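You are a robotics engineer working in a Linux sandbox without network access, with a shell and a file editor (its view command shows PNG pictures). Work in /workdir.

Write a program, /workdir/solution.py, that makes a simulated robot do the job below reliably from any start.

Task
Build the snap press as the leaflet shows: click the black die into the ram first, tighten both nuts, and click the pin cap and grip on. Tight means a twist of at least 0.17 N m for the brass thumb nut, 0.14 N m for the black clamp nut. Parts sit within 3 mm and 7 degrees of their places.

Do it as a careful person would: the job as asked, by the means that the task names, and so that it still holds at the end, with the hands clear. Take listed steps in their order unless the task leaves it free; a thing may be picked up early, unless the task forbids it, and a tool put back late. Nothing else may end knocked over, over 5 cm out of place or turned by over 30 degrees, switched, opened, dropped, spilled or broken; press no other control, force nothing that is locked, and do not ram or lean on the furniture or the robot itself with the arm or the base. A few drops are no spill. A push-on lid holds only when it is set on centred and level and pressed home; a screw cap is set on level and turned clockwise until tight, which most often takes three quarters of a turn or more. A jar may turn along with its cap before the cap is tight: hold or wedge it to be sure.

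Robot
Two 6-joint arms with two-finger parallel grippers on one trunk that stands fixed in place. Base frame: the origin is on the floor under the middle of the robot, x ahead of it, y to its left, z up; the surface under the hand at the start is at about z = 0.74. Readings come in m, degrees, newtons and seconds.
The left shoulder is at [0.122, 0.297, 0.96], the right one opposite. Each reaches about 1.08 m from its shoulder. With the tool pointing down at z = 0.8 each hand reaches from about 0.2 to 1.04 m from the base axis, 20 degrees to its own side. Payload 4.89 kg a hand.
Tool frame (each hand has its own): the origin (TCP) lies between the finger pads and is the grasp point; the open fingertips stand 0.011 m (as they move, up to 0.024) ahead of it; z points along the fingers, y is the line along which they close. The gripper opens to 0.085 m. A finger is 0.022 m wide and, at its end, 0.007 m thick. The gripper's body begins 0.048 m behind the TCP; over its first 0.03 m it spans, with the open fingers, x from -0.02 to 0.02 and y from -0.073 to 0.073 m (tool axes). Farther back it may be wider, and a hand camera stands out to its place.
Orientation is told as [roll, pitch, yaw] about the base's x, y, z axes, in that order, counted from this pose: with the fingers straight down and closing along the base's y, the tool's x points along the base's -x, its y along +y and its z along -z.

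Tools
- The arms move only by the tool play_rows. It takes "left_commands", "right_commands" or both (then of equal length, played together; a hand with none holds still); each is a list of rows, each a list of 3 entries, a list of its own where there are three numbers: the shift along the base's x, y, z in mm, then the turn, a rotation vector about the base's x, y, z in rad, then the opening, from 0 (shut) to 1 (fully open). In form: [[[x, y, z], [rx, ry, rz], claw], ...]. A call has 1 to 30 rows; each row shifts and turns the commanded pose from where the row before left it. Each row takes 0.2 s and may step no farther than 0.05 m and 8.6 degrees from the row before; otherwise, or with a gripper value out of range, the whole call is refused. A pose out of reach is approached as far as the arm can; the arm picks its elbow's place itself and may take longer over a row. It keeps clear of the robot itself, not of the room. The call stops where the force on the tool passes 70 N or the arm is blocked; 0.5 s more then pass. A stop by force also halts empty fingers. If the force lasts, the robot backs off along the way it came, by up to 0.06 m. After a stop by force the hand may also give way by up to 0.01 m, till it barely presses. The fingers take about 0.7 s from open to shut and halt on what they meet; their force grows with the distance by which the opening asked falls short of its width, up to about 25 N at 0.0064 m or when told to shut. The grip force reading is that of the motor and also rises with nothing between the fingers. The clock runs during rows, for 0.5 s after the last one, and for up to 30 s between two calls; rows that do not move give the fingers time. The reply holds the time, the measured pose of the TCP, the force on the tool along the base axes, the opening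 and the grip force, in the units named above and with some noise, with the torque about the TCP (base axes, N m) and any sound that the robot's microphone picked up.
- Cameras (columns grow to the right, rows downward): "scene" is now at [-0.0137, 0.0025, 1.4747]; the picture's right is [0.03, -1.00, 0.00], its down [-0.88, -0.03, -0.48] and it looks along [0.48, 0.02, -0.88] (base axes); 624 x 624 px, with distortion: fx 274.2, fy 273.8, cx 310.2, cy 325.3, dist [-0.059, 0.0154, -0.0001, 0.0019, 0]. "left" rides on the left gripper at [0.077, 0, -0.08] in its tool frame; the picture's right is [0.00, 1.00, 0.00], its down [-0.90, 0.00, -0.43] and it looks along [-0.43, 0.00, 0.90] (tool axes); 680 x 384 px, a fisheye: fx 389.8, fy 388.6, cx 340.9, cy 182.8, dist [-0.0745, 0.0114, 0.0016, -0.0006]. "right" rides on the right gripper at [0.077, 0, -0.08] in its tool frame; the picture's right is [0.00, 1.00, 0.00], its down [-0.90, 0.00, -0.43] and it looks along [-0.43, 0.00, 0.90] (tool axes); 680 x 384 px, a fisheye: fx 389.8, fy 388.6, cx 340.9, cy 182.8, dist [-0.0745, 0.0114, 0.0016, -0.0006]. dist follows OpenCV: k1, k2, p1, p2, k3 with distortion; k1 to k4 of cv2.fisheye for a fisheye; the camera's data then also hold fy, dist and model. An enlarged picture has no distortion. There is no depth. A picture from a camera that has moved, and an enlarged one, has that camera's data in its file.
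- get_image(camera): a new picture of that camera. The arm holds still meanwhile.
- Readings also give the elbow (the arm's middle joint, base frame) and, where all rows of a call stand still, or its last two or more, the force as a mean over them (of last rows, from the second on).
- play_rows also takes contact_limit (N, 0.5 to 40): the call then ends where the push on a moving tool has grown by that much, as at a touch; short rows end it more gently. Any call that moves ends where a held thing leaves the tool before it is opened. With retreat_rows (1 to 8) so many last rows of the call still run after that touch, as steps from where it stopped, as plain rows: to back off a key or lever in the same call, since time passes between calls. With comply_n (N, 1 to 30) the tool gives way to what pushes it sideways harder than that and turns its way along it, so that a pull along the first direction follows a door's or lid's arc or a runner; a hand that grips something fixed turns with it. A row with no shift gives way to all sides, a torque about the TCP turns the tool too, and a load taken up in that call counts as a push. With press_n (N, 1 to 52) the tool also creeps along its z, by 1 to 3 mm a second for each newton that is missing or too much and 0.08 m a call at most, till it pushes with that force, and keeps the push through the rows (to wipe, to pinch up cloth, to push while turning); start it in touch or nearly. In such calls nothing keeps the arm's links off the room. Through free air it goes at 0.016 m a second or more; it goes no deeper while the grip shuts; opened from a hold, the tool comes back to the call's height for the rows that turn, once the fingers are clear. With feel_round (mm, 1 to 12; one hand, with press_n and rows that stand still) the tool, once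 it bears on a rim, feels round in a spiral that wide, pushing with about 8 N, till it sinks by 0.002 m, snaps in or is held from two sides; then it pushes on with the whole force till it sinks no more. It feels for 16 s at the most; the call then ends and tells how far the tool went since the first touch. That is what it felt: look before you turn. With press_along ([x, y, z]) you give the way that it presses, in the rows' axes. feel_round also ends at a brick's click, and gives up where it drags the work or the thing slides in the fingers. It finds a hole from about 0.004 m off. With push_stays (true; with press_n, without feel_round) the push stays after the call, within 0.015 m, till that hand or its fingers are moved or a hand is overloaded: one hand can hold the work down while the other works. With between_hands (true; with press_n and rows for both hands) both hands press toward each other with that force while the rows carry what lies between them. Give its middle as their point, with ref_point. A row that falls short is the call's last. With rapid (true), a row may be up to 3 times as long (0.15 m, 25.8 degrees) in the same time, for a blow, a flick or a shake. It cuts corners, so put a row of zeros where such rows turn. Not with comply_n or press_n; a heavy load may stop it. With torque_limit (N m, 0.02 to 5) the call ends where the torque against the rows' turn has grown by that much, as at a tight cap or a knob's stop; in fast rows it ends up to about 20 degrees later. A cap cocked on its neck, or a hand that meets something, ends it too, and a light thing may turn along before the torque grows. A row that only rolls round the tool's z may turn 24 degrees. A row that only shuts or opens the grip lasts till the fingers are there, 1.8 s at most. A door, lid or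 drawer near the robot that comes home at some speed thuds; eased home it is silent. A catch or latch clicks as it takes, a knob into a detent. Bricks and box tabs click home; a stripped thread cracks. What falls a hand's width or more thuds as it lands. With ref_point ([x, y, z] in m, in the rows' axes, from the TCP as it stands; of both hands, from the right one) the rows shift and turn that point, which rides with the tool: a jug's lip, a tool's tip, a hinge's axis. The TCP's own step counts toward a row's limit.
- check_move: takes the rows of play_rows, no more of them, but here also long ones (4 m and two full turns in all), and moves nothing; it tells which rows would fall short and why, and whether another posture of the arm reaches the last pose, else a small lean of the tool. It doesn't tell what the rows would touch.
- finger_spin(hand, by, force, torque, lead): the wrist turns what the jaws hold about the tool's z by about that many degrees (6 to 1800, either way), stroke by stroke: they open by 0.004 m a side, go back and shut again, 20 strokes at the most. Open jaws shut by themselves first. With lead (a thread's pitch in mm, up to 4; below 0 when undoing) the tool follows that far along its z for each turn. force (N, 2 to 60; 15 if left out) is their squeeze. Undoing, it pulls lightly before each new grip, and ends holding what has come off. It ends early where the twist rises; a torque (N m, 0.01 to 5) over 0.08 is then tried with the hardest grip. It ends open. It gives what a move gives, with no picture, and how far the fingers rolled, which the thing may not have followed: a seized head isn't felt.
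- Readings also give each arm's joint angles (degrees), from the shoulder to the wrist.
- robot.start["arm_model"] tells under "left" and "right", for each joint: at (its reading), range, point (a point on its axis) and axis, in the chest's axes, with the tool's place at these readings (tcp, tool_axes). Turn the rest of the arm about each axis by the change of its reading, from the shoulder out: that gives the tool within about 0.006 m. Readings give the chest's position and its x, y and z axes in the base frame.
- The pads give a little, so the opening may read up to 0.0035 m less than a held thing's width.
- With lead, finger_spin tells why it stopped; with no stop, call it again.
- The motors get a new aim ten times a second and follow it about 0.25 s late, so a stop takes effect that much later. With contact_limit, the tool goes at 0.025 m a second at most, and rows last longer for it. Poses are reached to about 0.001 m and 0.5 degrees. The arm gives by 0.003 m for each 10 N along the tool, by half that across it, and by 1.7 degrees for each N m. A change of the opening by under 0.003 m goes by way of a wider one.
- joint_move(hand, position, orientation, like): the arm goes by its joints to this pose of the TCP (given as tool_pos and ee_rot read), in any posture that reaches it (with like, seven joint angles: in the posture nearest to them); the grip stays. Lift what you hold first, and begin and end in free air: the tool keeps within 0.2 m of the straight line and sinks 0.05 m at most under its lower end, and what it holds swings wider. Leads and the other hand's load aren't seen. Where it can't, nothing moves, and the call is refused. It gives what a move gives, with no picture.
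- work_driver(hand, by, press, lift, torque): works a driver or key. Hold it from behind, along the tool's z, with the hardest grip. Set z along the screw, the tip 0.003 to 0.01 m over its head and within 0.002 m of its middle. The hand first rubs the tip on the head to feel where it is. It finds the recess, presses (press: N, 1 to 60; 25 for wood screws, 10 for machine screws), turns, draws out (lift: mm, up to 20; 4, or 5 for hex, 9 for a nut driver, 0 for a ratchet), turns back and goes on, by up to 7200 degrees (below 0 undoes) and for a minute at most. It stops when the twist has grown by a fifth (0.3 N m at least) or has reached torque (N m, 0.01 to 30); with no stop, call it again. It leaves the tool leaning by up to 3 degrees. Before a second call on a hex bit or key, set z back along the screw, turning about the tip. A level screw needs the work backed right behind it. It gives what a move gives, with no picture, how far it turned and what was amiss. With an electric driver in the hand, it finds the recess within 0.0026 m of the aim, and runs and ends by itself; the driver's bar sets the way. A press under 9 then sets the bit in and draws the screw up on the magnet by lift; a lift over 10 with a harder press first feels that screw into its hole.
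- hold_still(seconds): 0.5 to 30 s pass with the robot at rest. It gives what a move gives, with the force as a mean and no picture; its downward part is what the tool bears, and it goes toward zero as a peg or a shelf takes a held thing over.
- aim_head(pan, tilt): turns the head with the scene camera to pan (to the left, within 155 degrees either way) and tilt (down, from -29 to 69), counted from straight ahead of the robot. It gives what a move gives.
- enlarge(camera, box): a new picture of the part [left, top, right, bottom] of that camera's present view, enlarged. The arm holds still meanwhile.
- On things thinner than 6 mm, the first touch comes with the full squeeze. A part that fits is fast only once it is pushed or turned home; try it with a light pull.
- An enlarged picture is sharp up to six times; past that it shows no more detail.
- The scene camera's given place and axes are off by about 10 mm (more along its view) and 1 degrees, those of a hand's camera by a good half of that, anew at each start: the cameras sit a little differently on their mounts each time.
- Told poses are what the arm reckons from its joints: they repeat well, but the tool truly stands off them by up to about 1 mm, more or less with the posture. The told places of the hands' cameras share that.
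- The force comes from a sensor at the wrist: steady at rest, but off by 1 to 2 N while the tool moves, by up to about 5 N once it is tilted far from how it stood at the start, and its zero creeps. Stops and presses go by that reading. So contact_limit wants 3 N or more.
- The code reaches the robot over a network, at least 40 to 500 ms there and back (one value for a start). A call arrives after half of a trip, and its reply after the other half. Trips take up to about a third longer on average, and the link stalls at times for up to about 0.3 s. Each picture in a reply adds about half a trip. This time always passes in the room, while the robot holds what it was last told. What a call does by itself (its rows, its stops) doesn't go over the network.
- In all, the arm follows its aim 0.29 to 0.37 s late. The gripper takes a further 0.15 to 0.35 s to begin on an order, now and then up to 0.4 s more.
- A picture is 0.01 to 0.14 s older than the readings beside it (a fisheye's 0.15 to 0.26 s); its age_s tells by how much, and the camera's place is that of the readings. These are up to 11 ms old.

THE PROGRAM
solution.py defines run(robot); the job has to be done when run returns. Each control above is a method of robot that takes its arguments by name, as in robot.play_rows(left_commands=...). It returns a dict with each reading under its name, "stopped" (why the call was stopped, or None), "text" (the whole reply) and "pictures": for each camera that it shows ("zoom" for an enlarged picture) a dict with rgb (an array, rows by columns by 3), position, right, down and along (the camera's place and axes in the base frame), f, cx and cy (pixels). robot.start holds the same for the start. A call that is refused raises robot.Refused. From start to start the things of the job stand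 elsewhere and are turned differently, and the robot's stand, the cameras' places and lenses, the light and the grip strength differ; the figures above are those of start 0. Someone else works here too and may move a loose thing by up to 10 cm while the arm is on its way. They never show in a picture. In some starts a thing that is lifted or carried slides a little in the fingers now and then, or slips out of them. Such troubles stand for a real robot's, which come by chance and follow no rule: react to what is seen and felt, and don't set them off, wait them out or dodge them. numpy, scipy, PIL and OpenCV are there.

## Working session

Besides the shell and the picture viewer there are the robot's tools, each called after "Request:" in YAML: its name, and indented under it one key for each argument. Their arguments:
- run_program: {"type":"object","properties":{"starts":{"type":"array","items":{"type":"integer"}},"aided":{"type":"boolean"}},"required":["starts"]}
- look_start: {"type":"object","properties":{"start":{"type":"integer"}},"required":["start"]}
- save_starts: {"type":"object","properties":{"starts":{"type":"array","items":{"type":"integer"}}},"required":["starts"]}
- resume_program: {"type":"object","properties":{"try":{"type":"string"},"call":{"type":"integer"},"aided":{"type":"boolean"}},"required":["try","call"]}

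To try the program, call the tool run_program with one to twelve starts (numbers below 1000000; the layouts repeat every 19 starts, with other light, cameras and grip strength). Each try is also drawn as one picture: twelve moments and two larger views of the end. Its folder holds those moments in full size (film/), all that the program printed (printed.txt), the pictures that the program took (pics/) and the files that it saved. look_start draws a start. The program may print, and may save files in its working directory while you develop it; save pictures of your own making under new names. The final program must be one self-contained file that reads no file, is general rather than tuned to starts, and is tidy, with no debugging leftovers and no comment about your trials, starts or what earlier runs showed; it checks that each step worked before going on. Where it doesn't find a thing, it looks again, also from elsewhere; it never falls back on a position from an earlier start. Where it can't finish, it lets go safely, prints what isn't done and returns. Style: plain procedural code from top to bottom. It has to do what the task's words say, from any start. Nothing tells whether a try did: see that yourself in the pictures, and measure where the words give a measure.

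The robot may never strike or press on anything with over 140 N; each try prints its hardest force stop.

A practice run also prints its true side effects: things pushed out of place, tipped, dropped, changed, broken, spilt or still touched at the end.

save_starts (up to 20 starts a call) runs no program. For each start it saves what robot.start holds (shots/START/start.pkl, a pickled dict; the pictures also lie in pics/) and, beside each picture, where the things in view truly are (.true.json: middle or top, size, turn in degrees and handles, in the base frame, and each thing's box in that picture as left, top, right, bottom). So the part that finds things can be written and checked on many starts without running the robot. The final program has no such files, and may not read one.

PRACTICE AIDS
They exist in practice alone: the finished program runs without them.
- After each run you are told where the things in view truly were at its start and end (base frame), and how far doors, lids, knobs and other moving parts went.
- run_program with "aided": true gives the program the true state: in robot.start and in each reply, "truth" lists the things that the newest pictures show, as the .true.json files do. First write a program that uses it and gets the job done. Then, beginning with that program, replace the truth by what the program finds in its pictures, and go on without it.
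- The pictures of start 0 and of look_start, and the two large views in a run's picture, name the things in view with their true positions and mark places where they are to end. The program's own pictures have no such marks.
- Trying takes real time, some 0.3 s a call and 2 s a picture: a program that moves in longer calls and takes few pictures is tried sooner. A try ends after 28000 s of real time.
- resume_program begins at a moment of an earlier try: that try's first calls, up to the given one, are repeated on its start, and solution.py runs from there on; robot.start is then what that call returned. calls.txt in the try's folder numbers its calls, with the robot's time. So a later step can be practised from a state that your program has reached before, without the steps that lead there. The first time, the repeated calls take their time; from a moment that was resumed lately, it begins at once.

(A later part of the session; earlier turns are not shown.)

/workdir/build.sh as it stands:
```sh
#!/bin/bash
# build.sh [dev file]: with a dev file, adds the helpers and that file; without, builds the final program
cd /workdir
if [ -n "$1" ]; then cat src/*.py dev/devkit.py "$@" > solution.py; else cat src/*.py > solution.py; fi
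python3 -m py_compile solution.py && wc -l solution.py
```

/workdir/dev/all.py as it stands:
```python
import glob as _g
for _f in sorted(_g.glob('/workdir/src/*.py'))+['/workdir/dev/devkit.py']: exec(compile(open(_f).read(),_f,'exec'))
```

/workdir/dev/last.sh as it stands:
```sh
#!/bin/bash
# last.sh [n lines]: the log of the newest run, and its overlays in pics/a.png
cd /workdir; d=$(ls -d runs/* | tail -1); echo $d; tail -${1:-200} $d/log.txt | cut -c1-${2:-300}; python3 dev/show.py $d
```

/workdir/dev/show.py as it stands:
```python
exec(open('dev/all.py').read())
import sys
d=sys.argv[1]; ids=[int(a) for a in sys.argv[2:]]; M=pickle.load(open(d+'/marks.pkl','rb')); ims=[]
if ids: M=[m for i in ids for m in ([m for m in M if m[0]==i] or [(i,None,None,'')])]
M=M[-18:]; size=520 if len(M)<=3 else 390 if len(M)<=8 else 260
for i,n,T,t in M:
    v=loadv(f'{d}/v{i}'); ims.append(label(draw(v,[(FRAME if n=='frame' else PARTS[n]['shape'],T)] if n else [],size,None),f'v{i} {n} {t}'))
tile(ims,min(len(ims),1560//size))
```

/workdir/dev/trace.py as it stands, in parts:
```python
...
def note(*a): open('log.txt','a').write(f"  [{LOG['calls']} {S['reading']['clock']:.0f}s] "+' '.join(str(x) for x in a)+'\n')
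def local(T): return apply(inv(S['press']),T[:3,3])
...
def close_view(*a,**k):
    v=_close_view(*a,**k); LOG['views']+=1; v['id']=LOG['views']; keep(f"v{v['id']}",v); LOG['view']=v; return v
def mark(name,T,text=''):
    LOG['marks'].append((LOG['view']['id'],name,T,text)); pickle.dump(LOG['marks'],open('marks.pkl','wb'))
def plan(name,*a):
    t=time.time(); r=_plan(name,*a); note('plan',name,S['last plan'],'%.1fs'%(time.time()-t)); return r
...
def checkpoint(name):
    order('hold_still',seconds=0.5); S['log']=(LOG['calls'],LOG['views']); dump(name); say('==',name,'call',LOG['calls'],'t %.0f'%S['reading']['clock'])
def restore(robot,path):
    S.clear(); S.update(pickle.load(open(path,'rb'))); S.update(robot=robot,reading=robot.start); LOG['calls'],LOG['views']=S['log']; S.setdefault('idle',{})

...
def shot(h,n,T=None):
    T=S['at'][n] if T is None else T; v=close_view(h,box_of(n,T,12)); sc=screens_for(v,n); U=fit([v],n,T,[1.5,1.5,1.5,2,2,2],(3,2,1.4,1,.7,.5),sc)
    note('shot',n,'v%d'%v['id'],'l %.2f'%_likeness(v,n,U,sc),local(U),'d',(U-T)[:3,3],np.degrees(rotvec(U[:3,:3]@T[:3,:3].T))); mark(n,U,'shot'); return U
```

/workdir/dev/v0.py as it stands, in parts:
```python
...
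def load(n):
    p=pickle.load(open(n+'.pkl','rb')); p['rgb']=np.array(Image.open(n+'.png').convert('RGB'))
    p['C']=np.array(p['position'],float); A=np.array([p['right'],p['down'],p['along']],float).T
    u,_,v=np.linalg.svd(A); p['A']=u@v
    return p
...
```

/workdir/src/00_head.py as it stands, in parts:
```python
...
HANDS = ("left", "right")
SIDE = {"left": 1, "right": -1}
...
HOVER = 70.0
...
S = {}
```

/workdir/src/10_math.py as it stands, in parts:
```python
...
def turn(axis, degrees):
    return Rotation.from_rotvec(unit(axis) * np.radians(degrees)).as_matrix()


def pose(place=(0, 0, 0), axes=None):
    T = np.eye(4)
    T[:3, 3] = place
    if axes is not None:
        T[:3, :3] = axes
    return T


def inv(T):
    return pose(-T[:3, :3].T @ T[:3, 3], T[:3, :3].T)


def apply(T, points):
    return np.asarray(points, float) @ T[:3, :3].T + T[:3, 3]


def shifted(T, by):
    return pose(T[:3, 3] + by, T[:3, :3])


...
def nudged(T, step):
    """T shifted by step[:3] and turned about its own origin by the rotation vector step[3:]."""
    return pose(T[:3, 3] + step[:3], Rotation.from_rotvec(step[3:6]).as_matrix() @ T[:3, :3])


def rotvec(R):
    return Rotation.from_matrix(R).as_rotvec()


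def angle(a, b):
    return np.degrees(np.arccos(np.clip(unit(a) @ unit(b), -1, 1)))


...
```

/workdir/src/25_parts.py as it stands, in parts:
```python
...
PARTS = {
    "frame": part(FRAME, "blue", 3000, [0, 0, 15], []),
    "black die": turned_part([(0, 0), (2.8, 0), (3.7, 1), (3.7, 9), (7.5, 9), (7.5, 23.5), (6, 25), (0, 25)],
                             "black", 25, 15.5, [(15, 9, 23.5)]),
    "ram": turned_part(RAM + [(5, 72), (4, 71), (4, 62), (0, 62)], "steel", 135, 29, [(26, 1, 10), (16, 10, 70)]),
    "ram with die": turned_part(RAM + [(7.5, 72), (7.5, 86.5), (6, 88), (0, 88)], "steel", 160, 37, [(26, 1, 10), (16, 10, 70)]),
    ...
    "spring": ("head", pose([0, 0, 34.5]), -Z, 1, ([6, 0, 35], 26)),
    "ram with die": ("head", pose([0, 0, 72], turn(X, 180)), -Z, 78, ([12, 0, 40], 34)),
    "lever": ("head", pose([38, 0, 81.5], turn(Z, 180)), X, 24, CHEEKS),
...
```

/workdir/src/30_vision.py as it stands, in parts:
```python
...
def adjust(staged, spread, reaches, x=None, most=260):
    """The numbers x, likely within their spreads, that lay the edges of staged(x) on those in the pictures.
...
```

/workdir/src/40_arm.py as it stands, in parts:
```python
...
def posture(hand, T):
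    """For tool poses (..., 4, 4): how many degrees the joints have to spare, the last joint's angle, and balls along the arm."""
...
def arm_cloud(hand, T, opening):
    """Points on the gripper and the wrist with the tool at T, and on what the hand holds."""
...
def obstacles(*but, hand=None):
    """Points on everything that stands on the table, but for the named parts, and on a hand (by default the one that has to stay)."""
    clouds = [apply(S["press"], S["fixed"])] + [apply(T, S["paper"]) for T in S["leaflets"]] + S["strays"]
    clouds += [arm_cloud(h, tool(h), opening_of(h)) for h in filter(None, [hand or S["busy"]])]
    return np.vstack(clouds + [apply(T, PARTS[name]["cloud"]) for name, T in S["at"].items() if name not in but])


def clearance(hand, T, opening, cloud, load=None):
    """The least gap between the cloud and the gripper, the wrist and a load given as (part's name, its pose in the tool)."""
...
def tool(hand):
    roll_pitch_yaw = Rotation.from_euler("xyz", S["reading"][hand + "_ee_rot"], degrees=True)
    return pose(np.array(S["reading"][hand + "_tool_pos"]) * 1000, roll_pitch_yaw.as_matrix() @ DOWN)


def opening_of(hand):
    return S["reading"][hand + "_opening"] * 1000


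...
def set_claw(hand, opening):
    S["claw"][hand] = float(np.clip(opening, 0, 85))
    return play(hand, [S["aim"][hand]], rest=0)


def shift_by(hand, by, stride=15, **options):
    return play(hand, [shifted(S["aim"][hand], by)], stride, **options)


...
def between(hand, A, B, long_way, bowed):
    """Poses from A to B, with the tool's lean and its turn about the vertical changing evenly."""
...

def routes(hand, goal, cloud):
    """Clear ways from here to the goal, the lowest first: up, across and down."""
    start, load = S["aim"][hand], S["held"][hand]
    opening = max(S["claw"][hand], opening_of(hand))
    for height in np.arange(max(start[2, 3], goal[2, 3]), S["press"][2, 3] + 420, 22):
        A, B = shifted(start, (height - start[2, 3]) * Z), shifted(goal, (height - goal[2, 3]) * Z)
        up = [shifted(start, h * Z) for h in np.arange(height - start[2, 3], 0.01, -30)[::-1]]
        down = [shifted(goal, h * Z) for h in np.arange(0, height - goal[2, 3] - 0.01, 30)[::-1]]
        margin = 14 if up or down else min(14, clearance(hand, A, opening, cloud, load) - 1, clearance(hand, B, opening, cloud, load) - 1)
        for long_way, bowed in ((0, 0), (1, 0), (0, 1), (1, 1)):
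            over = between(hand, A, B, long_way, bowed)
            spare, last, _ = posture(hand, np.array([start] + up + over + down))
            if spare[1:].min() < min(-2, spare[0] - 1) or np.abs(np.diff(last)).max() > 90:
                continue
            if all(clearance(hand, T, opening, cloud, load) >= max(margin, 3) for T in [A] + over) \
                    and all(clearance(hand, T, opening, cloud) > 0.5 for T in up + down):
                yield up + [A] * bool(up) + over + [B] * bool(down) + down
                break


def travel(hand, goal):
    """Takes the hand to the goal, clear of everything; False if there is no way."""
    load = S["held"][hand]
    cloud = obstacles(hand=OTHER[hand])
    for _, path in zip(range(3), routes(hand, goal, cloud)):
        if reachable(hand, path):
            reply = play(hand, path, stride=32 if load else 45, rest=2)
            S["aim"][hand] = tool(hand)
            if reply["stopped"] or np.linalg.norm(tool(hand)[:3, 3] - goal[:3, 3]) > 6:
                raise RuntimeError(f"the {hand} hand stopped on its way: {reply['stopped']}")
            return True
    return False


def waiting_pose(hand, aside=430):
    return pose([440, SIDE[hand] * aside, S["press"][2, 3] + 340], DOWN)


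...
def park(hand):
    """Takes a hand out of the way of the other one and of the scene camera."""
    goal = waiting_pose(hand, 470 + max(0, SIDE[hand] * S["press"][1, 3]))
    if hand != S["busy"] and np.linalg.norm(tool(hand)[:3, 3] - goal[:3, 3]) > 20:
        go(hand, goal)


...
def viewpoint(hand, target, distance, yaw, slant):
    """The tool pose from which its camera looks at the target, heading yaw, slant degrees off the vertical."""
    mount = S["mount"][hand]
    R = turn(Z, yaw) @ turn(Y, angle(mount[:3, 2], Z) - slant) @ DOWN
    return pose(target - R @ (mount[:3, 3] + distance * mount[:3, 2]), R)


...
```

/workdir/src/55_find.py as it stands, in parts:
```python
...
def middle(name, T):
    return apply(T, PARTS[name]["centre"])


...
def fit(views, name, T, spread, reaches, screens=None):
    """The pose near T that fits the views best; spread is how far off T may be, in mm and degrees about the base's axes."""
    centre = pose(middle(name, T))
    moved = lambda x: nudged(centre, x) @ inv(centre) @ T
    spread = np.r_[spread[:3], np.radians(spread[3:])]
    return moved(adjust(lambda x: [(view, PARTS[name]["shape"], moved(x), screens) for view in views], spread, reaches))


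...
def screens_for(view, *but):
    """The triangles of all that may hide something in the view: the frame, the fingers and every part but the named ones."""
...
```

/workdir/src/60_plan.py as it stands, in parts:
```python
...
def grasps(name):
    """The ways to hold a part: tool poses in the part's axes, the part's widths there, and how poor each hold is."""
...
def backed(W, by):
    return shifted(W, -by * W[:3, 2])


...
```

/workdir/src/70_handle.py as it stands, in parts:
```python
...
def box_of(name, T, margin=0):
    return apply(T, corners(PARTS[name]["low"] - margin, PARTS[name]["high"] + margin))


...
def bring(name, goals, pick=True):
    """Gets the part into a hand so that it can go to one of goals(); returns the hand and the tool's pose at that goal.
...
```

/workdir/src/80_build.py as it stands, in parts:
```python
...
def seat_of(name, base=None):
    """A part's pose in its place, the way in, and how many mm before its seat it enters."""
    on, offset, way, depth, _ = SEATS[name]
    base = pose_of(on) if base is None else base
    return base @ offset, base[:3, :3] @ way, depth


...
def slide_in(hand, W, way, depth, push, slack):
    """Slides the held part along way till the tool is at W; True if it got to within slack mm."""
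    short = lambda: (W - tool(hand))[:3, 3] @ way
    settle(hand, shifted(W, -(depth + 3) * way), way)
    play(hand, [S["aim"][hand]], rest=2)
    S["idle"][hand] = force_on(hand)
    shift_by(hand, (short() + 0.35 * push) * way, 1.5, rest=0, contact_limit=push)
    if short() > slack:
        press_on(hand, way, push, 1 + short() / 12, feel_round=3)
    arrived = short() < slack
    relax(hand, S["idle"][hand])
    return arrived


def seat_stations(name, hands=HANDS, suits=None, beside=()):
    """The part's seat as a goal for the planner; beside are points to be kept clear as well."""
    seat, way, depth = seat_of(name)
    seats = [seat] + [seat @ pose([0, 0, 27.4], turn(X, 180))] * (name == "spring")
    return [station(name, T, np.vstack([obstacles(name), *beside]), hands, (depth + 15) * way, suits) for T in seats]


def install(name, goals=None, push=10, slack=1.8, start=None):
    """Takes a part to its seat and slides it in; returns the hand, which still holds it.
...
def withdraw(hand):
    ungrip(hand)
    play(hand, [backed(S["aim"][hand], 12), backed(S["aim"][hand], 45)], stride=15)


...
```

Request:
resume_program:
  try: "012_start12"
  call: 124

```text
start 12: the program ran to its end; ended at 494 s after 127 calls; force stops 0; side effects: none; picture: runs/017_start12/film.png
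truly, at the start (base frame, m): brass die middle [0.528, 0.069, 0.761], turned -43.0 degrees; edge guide middle [0.336, -0.008, 0.76], turned 119.0 degrees; press head middle [0.555, 0.212, 0.796], turned 124.0 degrees; return spring middle [0.509, 0.376, 0.763], turned 155.0 degrees; ram middle [0.616, 0.373, 0.785], turned 135.0 degrees; press lever middle [0.607, -0.232, 0.771], turned 0.0 degrees; pivot pin middle [0.507, -0.253, 0.767], turned -103.0 degrees; brass thumb nut middle [0.634, -0.359, 0.757], turned -168.0 degrees; black clamp nut middle [0.45, -0.289, 0.757], turned -152.0 degrees; black die middle [0.587, 0.309, 0.761], turned 136.0 degrees; lever grip middle [0.488, -0.414, 0.779], turned 157.0 degrees; pin cap middle [0.429, -0.428, 0.757], turned -21.0 degrees; press frame middle [0.537, -0.05, 0.809], turned -90.0 degrees; snap press leaflet middle [0.782, -0.08, 0.873], turned -91.0 degrees; snap press kit board middle [0.507, -0.05, 0.755], turned -90.0 degrees
truly, at the end (base frame, m): brass die middle [0.487, -0.049, 0.779], turned -46.0 degrees; edge guide middle [0.528, -0.049, 0.779], turned -90.0 degrees; press head middle [0.538, -0.05, 0.871], turned -90.0 degrees; return spring middle [0.509, 0.376, 0.763], turned 155.0 degrees; ram middle [0.617, 0.374, 0.785], turned 135.0 degrees; press lever middle [0.607, -0.232, 0.771], turned 0.0 degrees; pivot pin middle [0.507, -0.253, 0.767], turned -103.0 degrees; brass thumb nut middle [0.634, -0.359, 0.757], turned -168.0 degrees; black clamp nut middle [0.587, -0.05, 0.868], turned -58.0 degrees; black die middle [0.617, 0.374, 0.825], turned 125.0 degrees; lever grip middle [0.488, -0.414, 0.779], turned 157.0 degrees; pin cap middle [0.429, -0.428, 0.757], turned -21.0 degrees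; press frame middle [0.537, -0.05, 0.809], turned -90.0 degrees; snap press kit board middle [0.507, -0.05, 0.755], turned -90.0 degrees; snap press leaflet middle [0.782, -0.08, 0.873], turned -91.0 degrees
== head on call 150 t 262
== clamp on call 170 t 294
== clamp down call 219 t 462
```

```bash
cd /workdir && dev/last.sh
```

```text
runs/017_start12
  [124 216s] plan head (np.float64(3.2190013620092364), np.int64(0), [('left', 0), ('left', 0)]) 0.0s
  [127 224s] loose head v34 l 1.10 moved 0.5 [-0.41 -0.02 -0.12] at [ 60.26 290.15  -0.06] tilt 0.1
  [129 227s] play_rows left {'contact_limit': 7} at [ 28.75 269.02  90.  ] F [-0.2 -0.4  0.1] M [ 0.06 -0.05  0.01] op 41.3 {}
  [132 231s] in hand head v35 l 1.16 mid [-13.89  -0.25  66.95] d [-0.65 -0.25 -0.04] [0.32 0.26 0.02] op 27.1 Fz -4.3 tool [ 0.59 -0.11  0.13]
  [132 231s] vantage head [35.1  44.92  0.25] tool z [ 0.01  0.01 -1.  ] x [-1.    0.   -0.01]
  [135 238s] in hand head v36 l 1.09 mid [-13.97  -0.35  66.96] d [-0.08 -0.11  0.01] [0.06 0.05 0.05] op 27.1 Fz -4.0 tool [-0.51 -0.07  0.07]
  [136 238s] sight frame v37 s 0.72 n 313 d seat [ 0.06  0.26 -0.1 ] [ 0.02 -0.02 -0.01]
  [143 253s] play_rows left {'contact_limit': 10} at [-13.36   0.22 170.  ] F [-0.1 -0.5 -4.1] M [0.08 0.09 0.02] op 27.1 {}
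  [144 255s] play_rows left {'contact_limit': 10} at [-13.46  -0.08 164.7 ] F [-4.4  0.2  4.2] M [ 0.16 -0.01  0.05] op 27.1 {}
  [146 258s] slid head True off [-0.63 -0.1   0.37] origin [-50.57   0.16  75.27] load [-0.05 -0.04  0.57]
  [149 261s] shot head v38 l 1.06 [-49.82   0.31  73.51] d [ 0.75  0.15 -1.76] [ 0.05 -0.99  0.07]
  [150 262s] hold_still left {'seconds': 0.5} at [-13.46   0.12 209.7 ] F [ 0.24 -0.81  0.14] M [ 0.09  0.02 -0.01] op 34.8 {}
== head on call 150 t 262
  [150 262s] plan clamp nut (np.float64(0.7860422805975638), np.int64(0), [('left', 0), ('left', 0)]) 0.1s
  [153 267s] loose clamp nut v39 l 0.93 moved 0.7 [0.61 0.3  0.  ] at [ -86.17 -239.02    0.02] tilt 0.0
  [155 270s] play_rows left {'contact_limit': 7} at [ -86.45 -238.57   26.3 ] F [ 0.  -0.2  0.7] M [ 0.02 -0.01  0.01] op 46.0 {}
  [158 274s] in hand clamp nut v40 l 1.06 mid [-0.2   0.08 17.28] d [0.28 0.08 0.2 ] [ 0.02 -0.69  0.  ] op 31.9 Fz -0.5 tool [0.01 0.45 0.18]
  [158 274s] vantage clamp nut [21.49 27.62  0.  ] tool z [-0.01 -0.01 -1.  ] x [-0.61 -0.79  0.01]
  [161 282s] in hand clamp nut v41 l 1.07 mid [-0.3   0.04 17.39] d [-0.1  -0.04  0.11] [0.   0.07 0.  ] op 31.6 Fz -0.2 tool [-0.3  -0.52  0.13]
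  [162 282s] sight frame v42 s 0.86 n 177 d seat [ 0.09  0.13 -0.04] [-0.02  0.01  0.  ]
  [169 292s] play_rows left {'contact_limit': 5} at [ 49.44   0.18 144.4 ] F [0.2 0.1 0.7] M [0.05 0.07 0.01] op 31.6 {'stopped': 'stopped in row 6 (left hand): the force on the too'}
  [169 292s] slid clamp nut True off [-0.4   0.27  7.54] origin [ 49.69   0.41 117.51] load [0.58 0.09 1.08]
  [170 294s] hold_still left {'seconds': 0.5} at [ 49.44   0.18 144.4 ] F [ 0.38 -0.12  0.32] M [0.02 0.06 0.02] op 31.6 {}
== clamp on call 170 t 294
  [170 294s] sweep 105 141.80100728050513 141.80034906709093
  [171 301s] play_rows left {'torque_limit': 0.08} at [ 49.44   0.08 144.1 ] F [ 0.5 -0.6 -0.3] M [0.08 0.05 0.01] op 38.4 {}
  [173 310s] play_rows left {'torque_limit': 0.08} at [ 49.64   0.08 144.5 ] F [-0.3 -0.1  0.2] M [ 0.   -0.04  0.  ] op 37.6 {}
  [175 317s] play_rows left {'torque_limit': 0.08} at [ 49.44   0.18 143.1 ] F [-0.2 -0.7 -0.2] M [ 0.1  -0.04  0.01] op 37.6 {}
  [177 325s] play_rows left {'torque_limit': 0.08} at [ 49.34   0.38 143.6 ] F [-0.2 -0.3 -0.3] M [ 0.03 -0.04  0.  ] op 38.4 {}
  [179 326s] nut [ 49.84   0.13 116.13] tool says [ 49.49   0.61 116.61] 141.70034906709094
  [180 334s] play_rows left {'torque_limit': 0.08} at [ 49.34   0.28 143.1 ] F [ 0.2 -0.7  0.1] M [0.11 0.02 0.01] op 37.6 {}
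  [182 341s] play_rows left {'torque_limit': 0.08} at [ 49.34  -0.32 142.2 ] F [ 0.  -1.  -0.6] M [ 0.13 -0.01  0.  ] op 37.6 {}
  [184 349s] play_rows left {'torque_limit': 0.08} at [ 49.94  -0.02 142.2 ] F [-0.3 -1.  -0.4] M [ 0.14 -0.04  0.01] op 38.4 {}
  [186 358s] play_rows left {'torque_limit': 0.08} at [ 48.94   0.48 141.6 ] F [ 0.1 -1.3  0.2] M [0.18 0.   0.01] op 38.4 {}
  [188 359s] nut [ 50.41   0.34 114.14] tool says [ 50.35   0.68 114.91] 141.5996509329091
  [189 367s] play_rows left {'torque_limit': 0.08} at [ 49.54  -0.22 141.6 ] F [0.6 0.  0. ] M [0.   0.09 0.  ] op 37.6 {}
  [191 374s] play_rows left {'torque_limit': 0.08} at [ 49.74   0.48 141.1 ] F [ 0.6 -0.1  0.4] M [0.   0.08 0.01] op 38.4 {}
  [193 382s] play_rows left {'torque_limit': 0.08} at [ 49.44  -0.22 141.3 ] F [ 0.8 -0.5 -0.1] M [0.07 0.09 0.  ] op 37.6 {}
  [195 391s] play_rows left {'torque_limit': 0.08} at [ 49.14   0.38 140.2 ] F [ 0.4 -0.4  0.1] M [0.06 0.05 0.02] op 37.6 {}
  [197 392s] nut [ 49.76   0.03 113.5 ] tool says [ 49.16   0.47 113.21] 141.80069813311852
  [198 399s] play_rows left {'torque_limit': 0.08} at [ 49.14   0.28 139.7 ] F [ 0.3 -1.1 -0.1] M [0.14 0.04 0.01] op 38.4 {}
  [200 407s] play_rows left {'torque_limit': 0.08} at [ 49.94   0.48 140.3 ] F [-0.3 -0.4  0.2] M [ 0.04 -0.04  0.  ] op 37.6 {}
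  [202 415s] play_rows left {'torque_limit': 0.08} at [ 49.24  -0.02 139.2 ] F [ 0.3 -0.8  0.6] M [0.12 0.04 0.01] op 37.6 {}
  [204 423s] play_rows left {'torque_limit': 0.08} at [ 49.94   0.18 138.7 ] F [ 0.5 -0.8  0.2] M [0.11 0.06 0.01] op 38.4 {}
  [206 424s] nut [ 49.74  -0.1  112.14] tool says [ 49.16   0.41 112.01] 141.70000000000002
  [207 432s] play_rows left {'torque_limit': 0.08} at [ 49.04   0.18 138.5 ] F [ 0.4 -0.9  0. ] M [0.11 0.04 0.01] op 37.6 {}
  [209 439s] play_rows left {'torque_limit': 0.08} at [ 48.94   0.38 138.1 ] F [ 0.3 -1.  -0.1] M [0.14 0.02 0.  ] op 37.6 {}
  [211 447s] play_rows left {'torque_limit': 0.08} at [ 49.74  -0.32 138.2 ] F [-0.1 -0.9  0.8] M [ 0.11 -0.03  0.01] op 38.4 {}
  [213 455s] play_rows left {'torque_limit': 0.08} at [ 49.74   0.68 137.6 ] F [ 0.  -1.1  0.7] M [ 0.15 -0.02  0.  ] op 38.4 {}
  [215 456s] nut [ 49.85  -0.28 111.06] tool says [ 49.89  -0.29 110.31] 141.40034906709093
  [216 460s] play_rows left {'torque_limit': 0.08} at [ 49.34  -0.02 137.  ] F [-0.2 -1.6  0.6] M [ 0.25 -0.05 -0.09] op 31.9 {'stopped': 'stopped in row 7 (left hand): the torque grew by t'}
  [217 461s] turned 2138.400174534077
  [218 461s] nut [ 49.58   0.03 110.78] tool says [ 49.67   0.05 110.11] 103.40017453301381
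  [219 462s] hold_still left {'seconds': 0.5} at [ 49.34  -0.02 137.  ] F [ 0.01 -1.82  0.64] M [ 0.28  0.   -0.01] op 37.6 {}
== clamp down call 219 t 462
  [248 491s] 142:0.00 138:0.12 134:0.16 130:0.20 126:0.24 123:0.26 119:0.40 115:0.42 111:0.50 107:0.45 103:0.39 99:0.50 95:0.59 91:0.50
  [248 491s] 87:0.47 83:0.55 79:0.53 75:0.44 71:0.40 67:0.49 63:0.41 59:0.36 55:0.46 51:0.56 47:0.52 43:0.44 39:0.52
  [251 494s] shot head v49 l 1.11 [-49.24   0.87  72.86] d [ 0.58  0.56 -0.65] [ 0.05 -0.58 -0.32]
```

```bash
cd /workdir && cat > dev/m2.py <<'E'
def stereo(hand,names,at=(-20,0,120),dist=230,ways=((-80,50),(-30,45),(0,20))):
    views=[]
    for yaw,slant in ways:
        if travel(hand,viewpoint(hand,apply(S['press'],at),dist,SIDE[hand]*yaw,slant)):
            views.append(close_view(hand,np.vstack([box_of(n,S['at'][n],5) for n in names])))
            for n in names:
                v=views[-1]; T=fit([v],n,S['at'][n],[1.5,1.5,1.5,2,2,2],(3,2,1.4,1,.7,.5),screens_for(v,n)); note('  one',n,local(T),np.degrees(rotvec(T[:3,:3]@seat_of(n)[0][:3,:3].T))); mark(n,T,'stereo')
    for n in names:
        T0=S['at'][n]; c=pose(middle(n,T0)); moved=lambda x:nudged(c,x)@inv(c)@T0
        T=moved(adjust(lambda x:[(v,PARTS[n]['shape'],moved(x),screens_for(v,n)) for v in views],[2,2,2,.03,.03,.03],(3,2,1.4,1,.7,.5)))
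        note('stereo',n,local(T),np.degrees(rotvec(T[:3,:3]@seat_of(n)[0][:3,:3].T))); S['at'][n]=T
def run(robot):
    restore(robot,'/workdir/runs/017_start12/head on.state')
    set_claw('left',85); stereo('left',['head'])
    hand=install('spring',push=4); withdraw(hand); S['at']['spring']=shot(hand,'spring'); checkpoint('spring on')
    name='ram with die'
    hand=install(name,push=8,slack=4); checkpoint('ram held'); withdraw(hand); S['at'][name]=shot(hand,name); 
    set_claw(hand,85); stereo(hand,['head','spring',name]); checkpoint('ram in')
E
cp dev/m2.py dev/m3.py; sed -i '/^def run/,$d' dev/m3.py; cat dev/m3.py >> dev/trace.py; sed -i '1,/^def run/{/^def run/!d}' dev/m2.py
./build.sh dev/trace.py dev/m2.py
```

```text
1741 solution.py
```

Request:
resume_program:
  try: "017_start12"
  call: 150

```text
start 12: the program ran to its end; ended at 421 s after 83 calls; force stops 0; side effects: none; picture: runs/018_start12/film.png
truly, at the start (base frame, m): brass die middle [0.528, 0.069, 0.761], turned -43.0 degrees; edge guide middle [0.336, -0.008, 0.76], turned 119.0 degrees; press head middle [0.555, 0.212, 0.796], turned 124.0 degrees; return spring middle [0.509, 0.376, 0.763], turned 155.0 degrees; ram middle [0.616, 0.373, 0.785], turned 135.0 degrees; press lever middle [0.607, -0.232, 0.771], turned 0.0 degrees; pivot pin middle [0.507, -0.253, 0.767], turned -103.0 degrees; brass thumb nut middle [0.634, -0.359, 0.757], turned -168.0 degrees; black clamp nut middle [0.45, -0.289, 0.757], turned -152.0 degrees; black die middle [0.587, 0.309, 0.761], turned 136.0 degrees; lever grip middle [0.488, -0.414, 0.779], turned 157.0 degrees; pin cap middle [0.429, -0.428, 0.757], turned -21.0 degrees; press frame middle [0.537, -0.05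, 0.809], turned -90.0 degrees; snap press leaflet middle [0.782, -0.08, 0.873], turned -91.0 degrees; snap press kit board middle [0.507, -0.05, 0.755], turned -90.0 degrees
truly, at the end (base frame, m): brass die middle [0.487, -0.049, 0.779], turned -46.0 degrees; edge guide middle [0.528, -0.049, 0.779], turned -90.0 degrees; press head middle [0.537, -0.049, 0.87], turned -90.0 degrees; return spring middle [0.486, -0.049, 0.871], turned 114.0 degrees; ram middle [0.486, -0.049, 0.859], turned 64.0 degrees; press lever middle [0.607, -0.232, 0.771], turned 0.0 degrees; pivot pin middle [0.507, -0.253, 0.767], turned -103.0 degrees; brass thumb nut middle [0.634, -0.359, 0.757], turned -168.0 degrees; black clamp nut middle [0.45, -0.289, 0.757], turned -152.0 degrees; lever grip middle [0.488, -0.414, 0.779], turned 157.0 degrees; pin cap middle [0.429, -0.428, 0.757], turned -21.0 degrees; press frame middle [0.537, -0.05, 0.809], turned -90.0 degrees; snap press kit board middle [0.507, -0.05, 0.755], turned -90.0 degrees; snap press leaflet middle [0.782, -0.08, 0.873], turned -91.0 degrees
== spring on call 179 t 305
== ram held call 219 t 401
== ram in call 233 t 421
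```

```bash
cd /workdir && dev/last.sh
```

```text
runs/018_start12
  [154 268s]   one head [-49.47   0.41  73.37] [ 0.23 -1.14  0.09]
  [157 271s]   one head [-49.6    0.64  73.53] [ 0.08 -1.05 -0.15]
  [160 275s]   one head [-49.65   0.38  73.12] [ 0.02 -0.97  0.03]
  [160 275s] stereo head [-49.59   0.47  73.47] [ 0.04 -1.08 -0.03]
  [160 275s] plan spring (np.float64(0.23649298174351896), np.int64(0), [('left', 4), ('left', 1)]) 0.1s
  [163 282s] loose spring v42 l 1.20 moved 1.8 [-1.17 -0.15 -0.9 ] at [-27.77 427.35  -0.68] tilt 3.5
  [165 286s] play_rows left {'contact_limit': 7} at [-29.05 425.58  33.3 ] F [0.  0.2 1. ] M [-0.04 -0.01  0.01] op 37.9 {}
  [168 289s] in hand spring v43 l 1.27 mid [ 0.44  0.09 20.7 ] d [0.52 0.09 0.35] [ 0.06 -0.71  0.01] op 24.0 Fz -0.5 tool [-0.08 -0.34  0.22]
  [168 289s] vantage spring [0. 0. 0.] tool z [ 0.    0.01 -1.  ] x [-0.98  0.22 -0.  ]
  [171 296s] in hand spring v44 l 1.26 mid [ 0.33  0.1  20.7 ] d [-0.1   0.01  0.  ] [-0.04  0.88 -0.  ] op 24.0 Fz -0.4 tool [ 0.05  0.08 -0.02]
  [172 296s] sight head v45 s 0.56 n 135 d seat [-0.47 -0.21 -0.04] [ 0.02 -0.    0.08]
  [175 301s] play_rows left {'contact_limit': 4} at [-51.26  -0.08 142.  ] F [ 0.5 -0.3  2.2] M [0.02 0.03 0.  ] op 24.0 {}
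  [175 301s] slid spring True off [-0.23 -0.04 -0.33] origin [-50.94   0.19 107.6 ] load [0.37 0.07 2.47]
  [178 304s] shot spring v46 l 0.87 [-50.68   0.47 107.99] d [0.26 0.28 0.39] [-0.51 -1.41 -0.24]
  [179 305s] hold_still left {'seconds': 0.5} at [-52.26   0.32 185.9 ] F [ 0.13 -1.41 -0.68] M [0.16 0.02 0.  ] op 31.9 {}
== spring on call 179 t 305
  [179 305s] plan ram with die (np.float64(11.199827558853306), np.int64(1), [('left', 60), ('left', 34), ('right', 41), ('right', 46)]) 8.4s
  [182 321s] loose ram with die v47 l 1.00 moved 1.6 [ 1.41  0.65 -0.16] at [ 79.06 423.96  -0.21] tilt 0.1
  [184 325s] play_rows left {'contact_limit': 7} at [ 97.44 427.5   43.7 ] F [ 0.5  2.  -2.1] M [-0.26  0.18  0.24] op 30.0 {}
  [187 328s] in hand ram with die v48 l 1.12 mid [ 2.88  0.06 19.06] d [-0.13  0.06  0.22] [-0.03 -0.14 -0.04] op 16.1 Fz -5.1 tool [ 0.23  0.09 -0.36]
  [191 338s] in hand ram with die v49 l 1.18 mid [ 2.79  0.14 19.12] d [-0.09  0.08  0.06] [-0.   -0.02 -0.  ] op 16.1 Fz -1.3 tool [-0.32  0.35  0.03]
  [193 342s] play_rows left {'contact_limit': 3} at [-118.61 -136.55   28.3 ] F [ 0.9 -2.7  0.3] M [0.27 0.08 0.17] op 16.1 {'stopped': 'stopped in row 9 (left hand): the force on the too'}
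  [196 346s] loose ram with die v50 l 1.11 moved 0.6 [ 0.53 -0.07  0.18] at [ -78.79 -159.12   13.76] tilt 94.2
  [196 346s] plan ram with die (np.float64(4.71028552676203), np.int64(0), [('right', 41), ('right', 46)]) 2.7s
  [202 363s] loose ram with die v51 l 1.00 moved 0.3 [ 0.09  0.17 -0.07] at [ -78.72 -159.     13.66] tilt 94.1
  [204 367s] play_rows right {'contact_limit': 7} at [ -76.25 -161.55   28.  ] F [ 0.4  0.6 -1.5] M [0.01 0.1  0.05] op 40.4 {}
  [207 371s] in hand ram with die v52 l 1.20 mid [18.95  0.18 39.34] d [-0.46  0.18  0.08] [-0.22  0.11  0.23] op 26.0 Fz -4.3 tool [0.36 0.15 0.25]
  [207 371s] vantage ram with die [0. 0. 0.] tool z [ 0.72  0.03 -0.69] x [-0.69 -0.03 -0.72]
  [211 380s] in hand ram with die v53 l 0.78 mid [18.9   0.16 39.23] d [-0.05 -0.02 -0.11] [ 0.01 -0.17 -0.  ] op 26.0 Fz -1.4 tool [-0.24 -0.   -0.02]
  [212 380s] sight head v54 s 0.81 n 97 d seat [-0.52  0.06 -0.05] [-0.04 -0.03  0.23]
  [217 393s] play_rows right {'contact_limit': 8} at [-66.86  -0.32 186.2 ] F [-2.6  0.4 -1.9] M [-0.09 -0.25 -0.01] op 25.6 {}
  [218 400s] play_rows right {'contact_limit': 8} at [-66.56  -0.12 150.  ] F [-2.2  1.7  0.1] M [-0.24 -0.2  -0.13] op 25.6 {'stopped': 'stopped in row 27 (right hand): the force on the t'}
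  [218 400s] slid ram with die True off [-0.56 -0.05  0.86] origin [-52.02   0.42 146.28] load [0.04 0.49 2.29]
  [219 401s] hold_still right {'seconds': 0.5} at [-66.56  -0.12 150.  ] F [-2.08  1.26  0.44] M [-0.2  -0.19 -0.09] op 25.6 {}
== ram held call 219 t 401
  [222 404s] shot ram with die v55 l 0.62 [-52.72   0.94 146.36] d [-0.7   0.5   0.09] [-0.32  0.11 -0.02]
  [226 410s]   one head [-50.19   0.12  73.74] [-0.47 -0.93  0.08]
  [226 410s]   one spring [-50.53   1.1  107.95] [  0.94  -0.67 -12.75]
  [226 410s]   one ram with die [-51.77   1.08 146.31] [   3.63   -0.18 -177.7 ]
  [229 414s]   one head [-50.39   0.47  73.96] [-0.05 -0.92  0.2 ]
  [229 414s]   one spring [-50.16   1.73 108.79] [  0.65  -1.35 -12.73]
  [229 414s]   one ram with die [-52.01   0.86 146.72] [   3.09   -0.23 -177.64]
  [232 417s]   one head [-50.44   0.86  73.82] [ 0.03 -0.88  0.01]
  [232 417s]   one spring [-50.82   1.7  107.95] [  0.41  -1.3  -12.79]
  [232 417s]   one ram with die [-52.06   1.17 146.43] [   3.01   -0.06 -177.66]
  [232 417s] stereo head [-50.24   0.57  73.72] [-0.13 -0.87  0.14]
  [232 417s] stereo spring [-50.51   1.54 107.31] [  0.65  -1.02 -12.92]
  [232 417s] stereo ram with die [-51.86   1.13 146.3 ] [   3.49   -0.52 -177.94]
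  [233 421s] hold_still right {'seconds': 0.5} at [-30.06  -0.13 249.3 ] F [ 0.98  0.2  -1.05] M [-0.04  0.2   0.01] op 85.2 {}
== ram in call 233 t 421
```

View /workdir/pics/a.png

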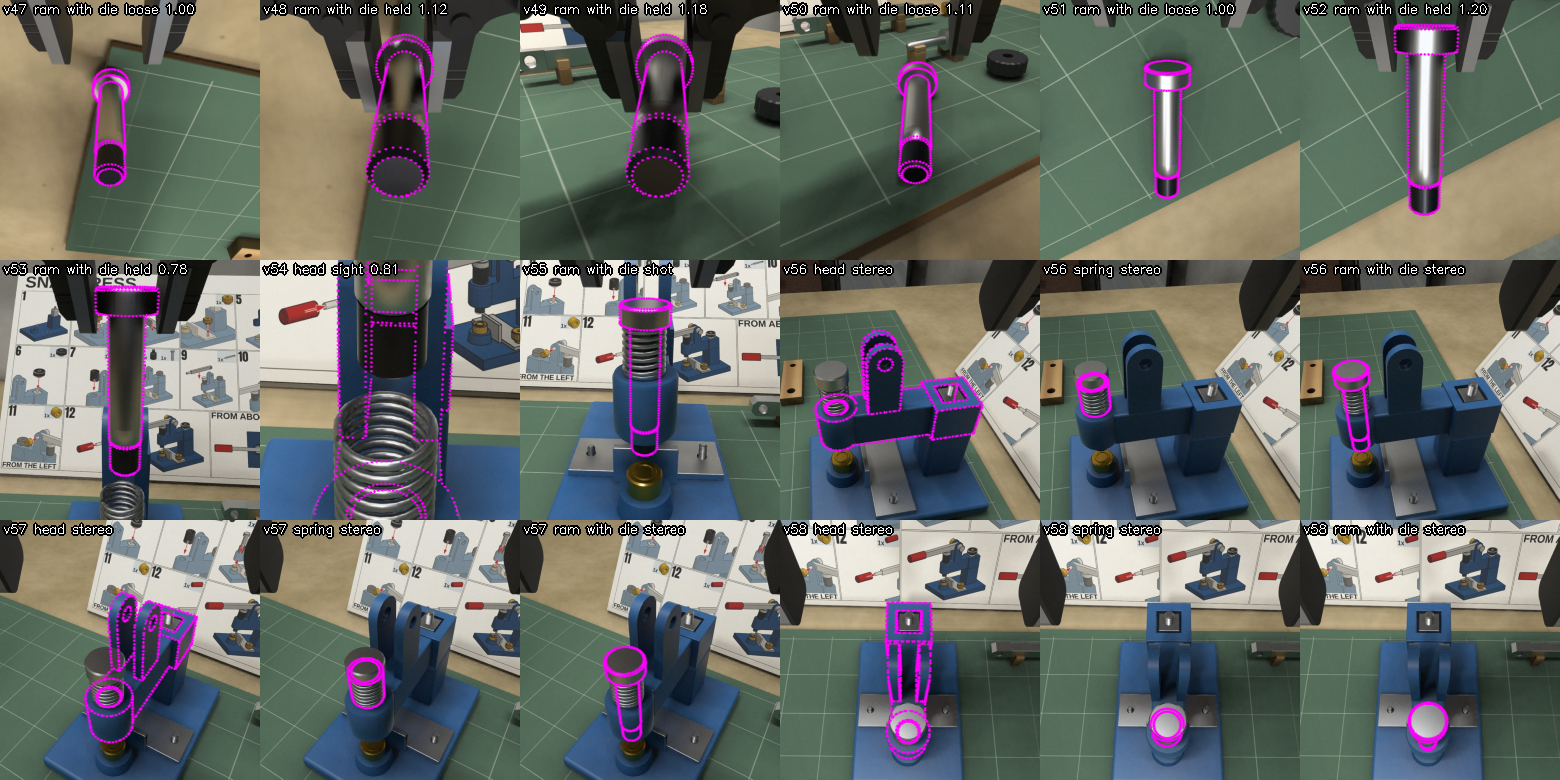

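```bash
cd /workdir && python3 - <<'E'
p='src/80_build.py'; s=open(p).read()
s=s.replace('''    shift_by(hand, (short() + 0.35 * push) * way, 1.5, rest=0, contact_limit=push)
''','''    shift_by(hand, (short() + 0.35 * push * (S["held"][hand][0] != "lever")) * way, 1.5, rest=0, contact_limit=push)
''')
s+='''

def leaning(towards, degrees):
    """A cost for tool poses that do not point about so many degrees off the vertical, towards a direction in the press's axes."""
    aim = S["press"][:3, :3] @ (np.sin(np.radians(degrees)) * towards - np.cos(np.radians(degrees)) * Z)
    return lambda W, G: (angle(W[:, :3, 2], aim) / 20) ** 2
'''
open(p,'w').write(s)
p='src/25_parts.py'; s=open(p).read()
s=s.replace('pose([0, 0, 72], turn(X, 180))','pose([0, 0, 72.7], turn(X, 180))')
open(p,'w').write(s)
E
cat > dev/m2.py <<'E'
def run(robot):
    restore(robot,'/workdir/runs/018_start12/ram in.state')
    pin_goals=lambda:seat_stations('pin',['right'],leaning(Y,40))
    _,W=bring('pin',pin_goals,pick=False); checkpoint('pin staged')
    room=[arm_cloud('right',shifted(W,-d*S['press'][:3,1]),45) for d in (0,50)]
    cap_goals=lambda:seat_stations('cap',['left'],leaning(-Y,40),room[:1]*(not S['busy']))
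    bring('cap',cap_goals,pick=False); checkpoint('cap staged')
    install('lever',lambda:seat_stations('lever',['left'],leaning(X,20),room),push=5); S['busy']='left'; checkpoint('lever held')
    install('pin',pin_goals,push=8); S['busy']='right'; withdraw('left'); checkpoint('pin in')
    install('cap',cap_goals,push=14); checkpoint('cap on')
    S['busy']=None; withdraw('left'); withdraw('right'); park('left'); set_claw('right',85); stereo('right',['head','lever','pin']); checkpoint('hinged')
    hand=install('grip',push=14); checkpoint('grip on'); withdraw(hand); park('right'); set_claw('left',85); stereo('left',['lever','grip','cap'],at=(-100,0,150),dist=300)
E
./build.sh dev/trace.py dev/m2.py
```

```text
1752 solution.py
```

Request:
resume_program:
  try: "018_start12"
  call: 233

```text
start 12: the program crashed; ended at 486 s after 22 calls; force stops 0; side effects: none; picture: runs/019_start12/film.png
truly, at the start (base frame, m): brass die middle [0.528, 0.069, 0.761], turned -43.0 degrees; edge guide middle [0.336, -0.008, 0.76], turned 119.0 degrees; press head middle [0.555, 0.212, 0.796], turned 124.0 degrees; return spring middle [0.509, 0.376, 0.763], turned 155.0 degrees; ram middle [0.616, 0.373, 0.785], turned 135.0 degrees; press lever middle [0.607, -0.232, 0.771], turned 0.0 degrees; pivot pin middle [0.507, -0.253, 0.767], turned -103.0 degrees; brass thumb nut middle [0.634, -0.359, 0.757], turned -168.0 degrees; black clamp nut middle [0.45, -0.289, 0.757], turned -152.0 degrees; black die middle [0.587, 0.309, 0.761], turned 136.0 degrees; lever grip middle [0.488, -0.414, 0.779], turned 157.0 degrees; pin cap middle [0.429, -0.428, 0.757], turned -21.0 degrees; press frame middle [0.537, -0.05, 0.809], turned -90.0 degrees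; snap press leaflet middle [0.782, -0.08, 0.873], turned -91.0 degrees; snap press kit board middle [0.507, -0.05, 0.755], turned -90.0 degrees
truly, at the end (base frame, m): brass die middle [0.487, -0.049, 0.779], turned -46.0 degrees; edge guide middle [0.528, -0.049, 0.779], turned -90.0 degrees; press head middle [0.538, -0.049, 0.87], turned -90.0 degrees; return spring middle [0.487, -0.049, 0.871], turned 114.0 degrees; ram middle [0.487, -0.049, 0.859], turned 61.0 degrees; press lever middle [0.607, -0.232, 0.771], turned 0.0 degrees; pivot pin middle [0.528, -0.347, 0.757], turned -179.0 degrees; brass thumb nut middle [0.634, -0.359, 0.757], turned -168.0 degrees; black clamp nut middle [0.45, -0.289, 0.757], turned -152.0 degrees; black die middle [0.488, -0.049, 0.82], turned 70.0 degrees; lever grip middle [0.488, -0.414, 0.779], turned 157.0 degrees; pin cap middle [0.429, -0.428, 0.757], turned -21.0 degrees
== pin staged call 250 t 472
== cap staged call 251 t 473
Traceback (most recent call last):
  File "solution.py", line 1748, in run
    install('lever',lambda:seat_stations('lever',['left'],leaning(X,20),room),push=5); S['busy']='left'; checkpoint('lever held')
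    ~~~~~~~^^^^^^^^^^^^^^^^^^^^^^^^^^^^^^^^^^^^^^^^^^^^^^^^^^^^^^^^^^^^^^^^^^^^^^^^^^
  File "solution.py", line 1600, in install
    hand, W = bring(name, goals or (lambda: seat_stations(name)))
              ~~~~~^^^^^^^^^^^^^^^^^^^^^^^^^^^^^^^^^^^^^^^^^^^^^^
  File "solution.py", line 1502, in bring
    if take(hand, name, g, W):
       ~~~~^^^^^^^^^^^^^^^^^^
  File "solution.py", line 1440, in take
    go(hand, backed(W, HOVER))
    ~~^^^^^^^^^^^^^^^^^^^^^^^^
  File "solution.py", line 776, in go
    raise RuntimeError(f"the {hand} hand finds no clear way")
RuntimeError: the left hand finds no clear way
```

```bash
cd /workdir && dev/last.sh
```

```text
runs/019_start12
  [233 421s] plan pin (np.float64(12.608329639110572), np.int64(1), [('right', 45), ('right', 35), ('right', 5), ('right', 15)]) 22.6s
  [236 450s] loose pin v59 l 1.21 moved 0.5 [-0.25  0.15  0.31] at [ -30.25 -175.85   18.43] tilt 90.2
  [238 454s] play_rows right {'contact_limit': 7} at [ -30.13 -208.33   38.7 ] F [-1.8 -0.2 -1.6] M [ 0.12 -0.26 -0.18] op 22.1 {}
  [241 457s] in hand pin v60 l 1.04 mid [-19.11  -0.3    9.89] d [-0.34 -0.3  -0.11] [ 0.11 -0.09 -0.11] op 7.9 Fz -2.2 tool [ 0.45 -0.25  0.39]
  [244 462s] in hand pin v61 l 1.06 mid [-19.28  -0.46   9.93] d [-0.17 -0.16  0.04] [-0.04 -0.19  0.04] op 7.9 Fz -2.9 tool [-0.05  0.42 -0.04]
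  [246 466s] play_rows right {'contact_limit': 3} at [  -7.2  -296.97   29.2 ] F [ 0.9  0.6 -1.4] M [-0.04  0.2   0.06] op 7.9 {'stopped': 'stopped in row 8 (right hand): the force on the to'}
  [249 470s] loose pin v62 l 1.12 moved 0.7 [-0.03  0.62  0.14] at [ -35.44 -297.23    3.52] tilt 80.3
  [249 470s] plan pin (np.float64(3.05278246158264), np.int64(0), [('right', 5), ('right', 15)]) 0.5s
  [250 472s] hold_still right {'seconds': 0.5} at [  33.9  -296.76   85.9 ] F [ 1.3   1.83 -2.25] M [-0.18  0.3   0.13] op 19.6 {}
== pin staged call 250 t 472
  [250 472s] plan cap (np.float64(4.617926370455447), np.int64(0), [('left', 45), ('left', 45)]) 0.2s
  [251 473s] hold_still right {'seconds': 0.5} at [  33.9  -296.76   85.9 ] F [ 1.24  1.74 -2.02] M [-0.16  0.27  0.13] op 19.6 {}
== cap staged call 251 t 473
  [251 473s] plan lever (np.float64(3.770552493590717), np.int64(0), [('left', 0), ('left', 1)]) 3.8s
```

```bash
cd /workdir && tail -6 runs/019_start12/calls.txt; cat > dev/w1.py <<'E'
exec(open('dev/all.py').read())
S.update(pickle.load(open('runs/019_start12/cap staged.state','rb')))
S['aim']['right']=waiting_pose('right',520); S['reading']['right_tool_pos']=S['aim']['right'][:3,3]/1000; S['reading']['right_ee_rot']=[0,0,0]
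_,_,_,W,_=plan('pin',seat_stations('pin',['right'],leaning(Y,40)),HANDS)
room=[arm_cloud('right',shifted(W,-d*S['press'][:3,1]),45) for d in (0,50)]
h,g,W,then,last=plan('lever',seat_stations('lever',['left'],leaning(X,20),room),HANDS)
print(W,then,grasps('lever')[0][g]); S['claw'][h]=26
print(tool('left'))
for T in (W,backed(W,70)): print(posture(h,T)[:2],clearance(h,T,26,obstacles(hand='right')),clearance(h,T,26,obstacles()))
for k,p in zip(range(3),routes(h,backed(W,HOVER),obstacles(hand='right'))): print(len(p),max(T[2,3] for T in p))
E
python3 dev/w1.py
```

```text
250 471.8 s hold_still
251 473.4 s hold_still
252 478.0 s check_move
253 482.8 s play_rows
254 482.9 s check_move
255 485.6 s play_rows
[[  -0.     -1.     -0.    607.23]
 [  -1.      0.     -0.   -256.67]
 [   0.      0.     -1.    797.24]
 [   0.      0.      0.      1.  ]] [[ -1.     0.     0.02 427.46]
 [  0.     1.    -0.   -49.11]
 [ -0.02  -0.    -1.   929.57]
 [  0.     0.     0.     1.  ]] [[ 1.    0.    0.   96.44]
 [ 0.   -1.    0.    0.  ]
 [ 0.    0.   -1.   25.54]
 [ 0.    0.    0.    1.  ]]
[[  -1.    -0.     0.   440.2]
 [  -0.     1.     0.   469.7]
 [  -0.     0.    -1.  1089.5]
 [   0.     0.     0.     1. ]]
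(np.float64(25.55770500844894), np.float64(132.02847176988027)) 3.2969010694390324 3.2969010694390324
(np.float64(21.21809057636814), np.float64(132.0284717698694)) 86.40072199078442 86.40072199078442
```

```bash
cd /workdir && python3 - <<'E'
p='src/40_arm.py'; s=open(p).read()
old=s[s.index('def routes('):s.index('def travel(')]
new='''def column(T, a, b):
    """T at heights from a, which is left out, to b."""
    return [shifted(T, (h - T[2, 3]) * Z) for h in np.linspace(a, b, int(abs(b - a) / 30 + 0.999) + 1)[1:]]


def routes(hand, goal, cloud):
    """Clear ways from here to the goal, the plainest first: straight up or down, across, and straight down or up."""
    start, load = S["aim"][hand], S["held"][hand]
    opening, (low, top) = max(S["claw"][hand], opening_of(hand)), sorted([start[2, 3], goal[2, 3]])
    for height in [top, *np.arange(top + 22, S["press"][2, 3] + 420, 22), *np.arange(top - 40, low, -40)]:
        A, B = shifted(start, (height - start[2, 3]) * Z), shifted(goal, (height - goal[2, 3]) * Z)
        first, last = column(start, start[2, 3], height), column(goal, height, goal[2, 3])
        free = [A] + first * bool(height < start[2, 3]) + last * bool(height < goal[2, 3])
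        margin = 14 if first or last else min(14, clearance(hand, A, opening, cloud, load) - 1, clearance(hand, B, opening, cloud, load) - 1)
        for long_way, bowed in ((0, 0), (1, 0), (0, 1), (1, 1)):
            over = between(hand, A, B, long_way, bowed)
            spare, roll, _ = posture(hand, np.array([start] + first + over + last))
            if spare[1:].min() < min(-2, spare[0] - 1) or np.abs(np.diff(roll)).max() > 90:
                continue
            if all(clearance(hand, T, opening, cloud, load) >= max(margin, 3) for T in free + over) \\
                    and all(clearance(hand, T, opening, cloud) > 0.5 for T in first + last):
                yield first + [A] * bool(first) + over + [B] * bool(last) + last
                break


'''
s=s.replace(old,new); open(p,'w').write(s)
E
python3 dev/w1.py | tail -3
python3 - <<'E'
p='/workdir/dev/m2.py'; s=open(p).read()
s=s.replace("018_start12/ram in.state","019_start12/cap staged.state").replace("; checkpoint('pin staged')","").replace("    bring('cap',cap_goals,pick=False); checkpoint('cap staged')\n","")
open(p,'w').write(s)
E
./build.sh dev/trace.py dev/m2.py
```

```text
35 1059.2
36 1062.5333333333333
35 1060.6285714285714
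1756 solution.py
```

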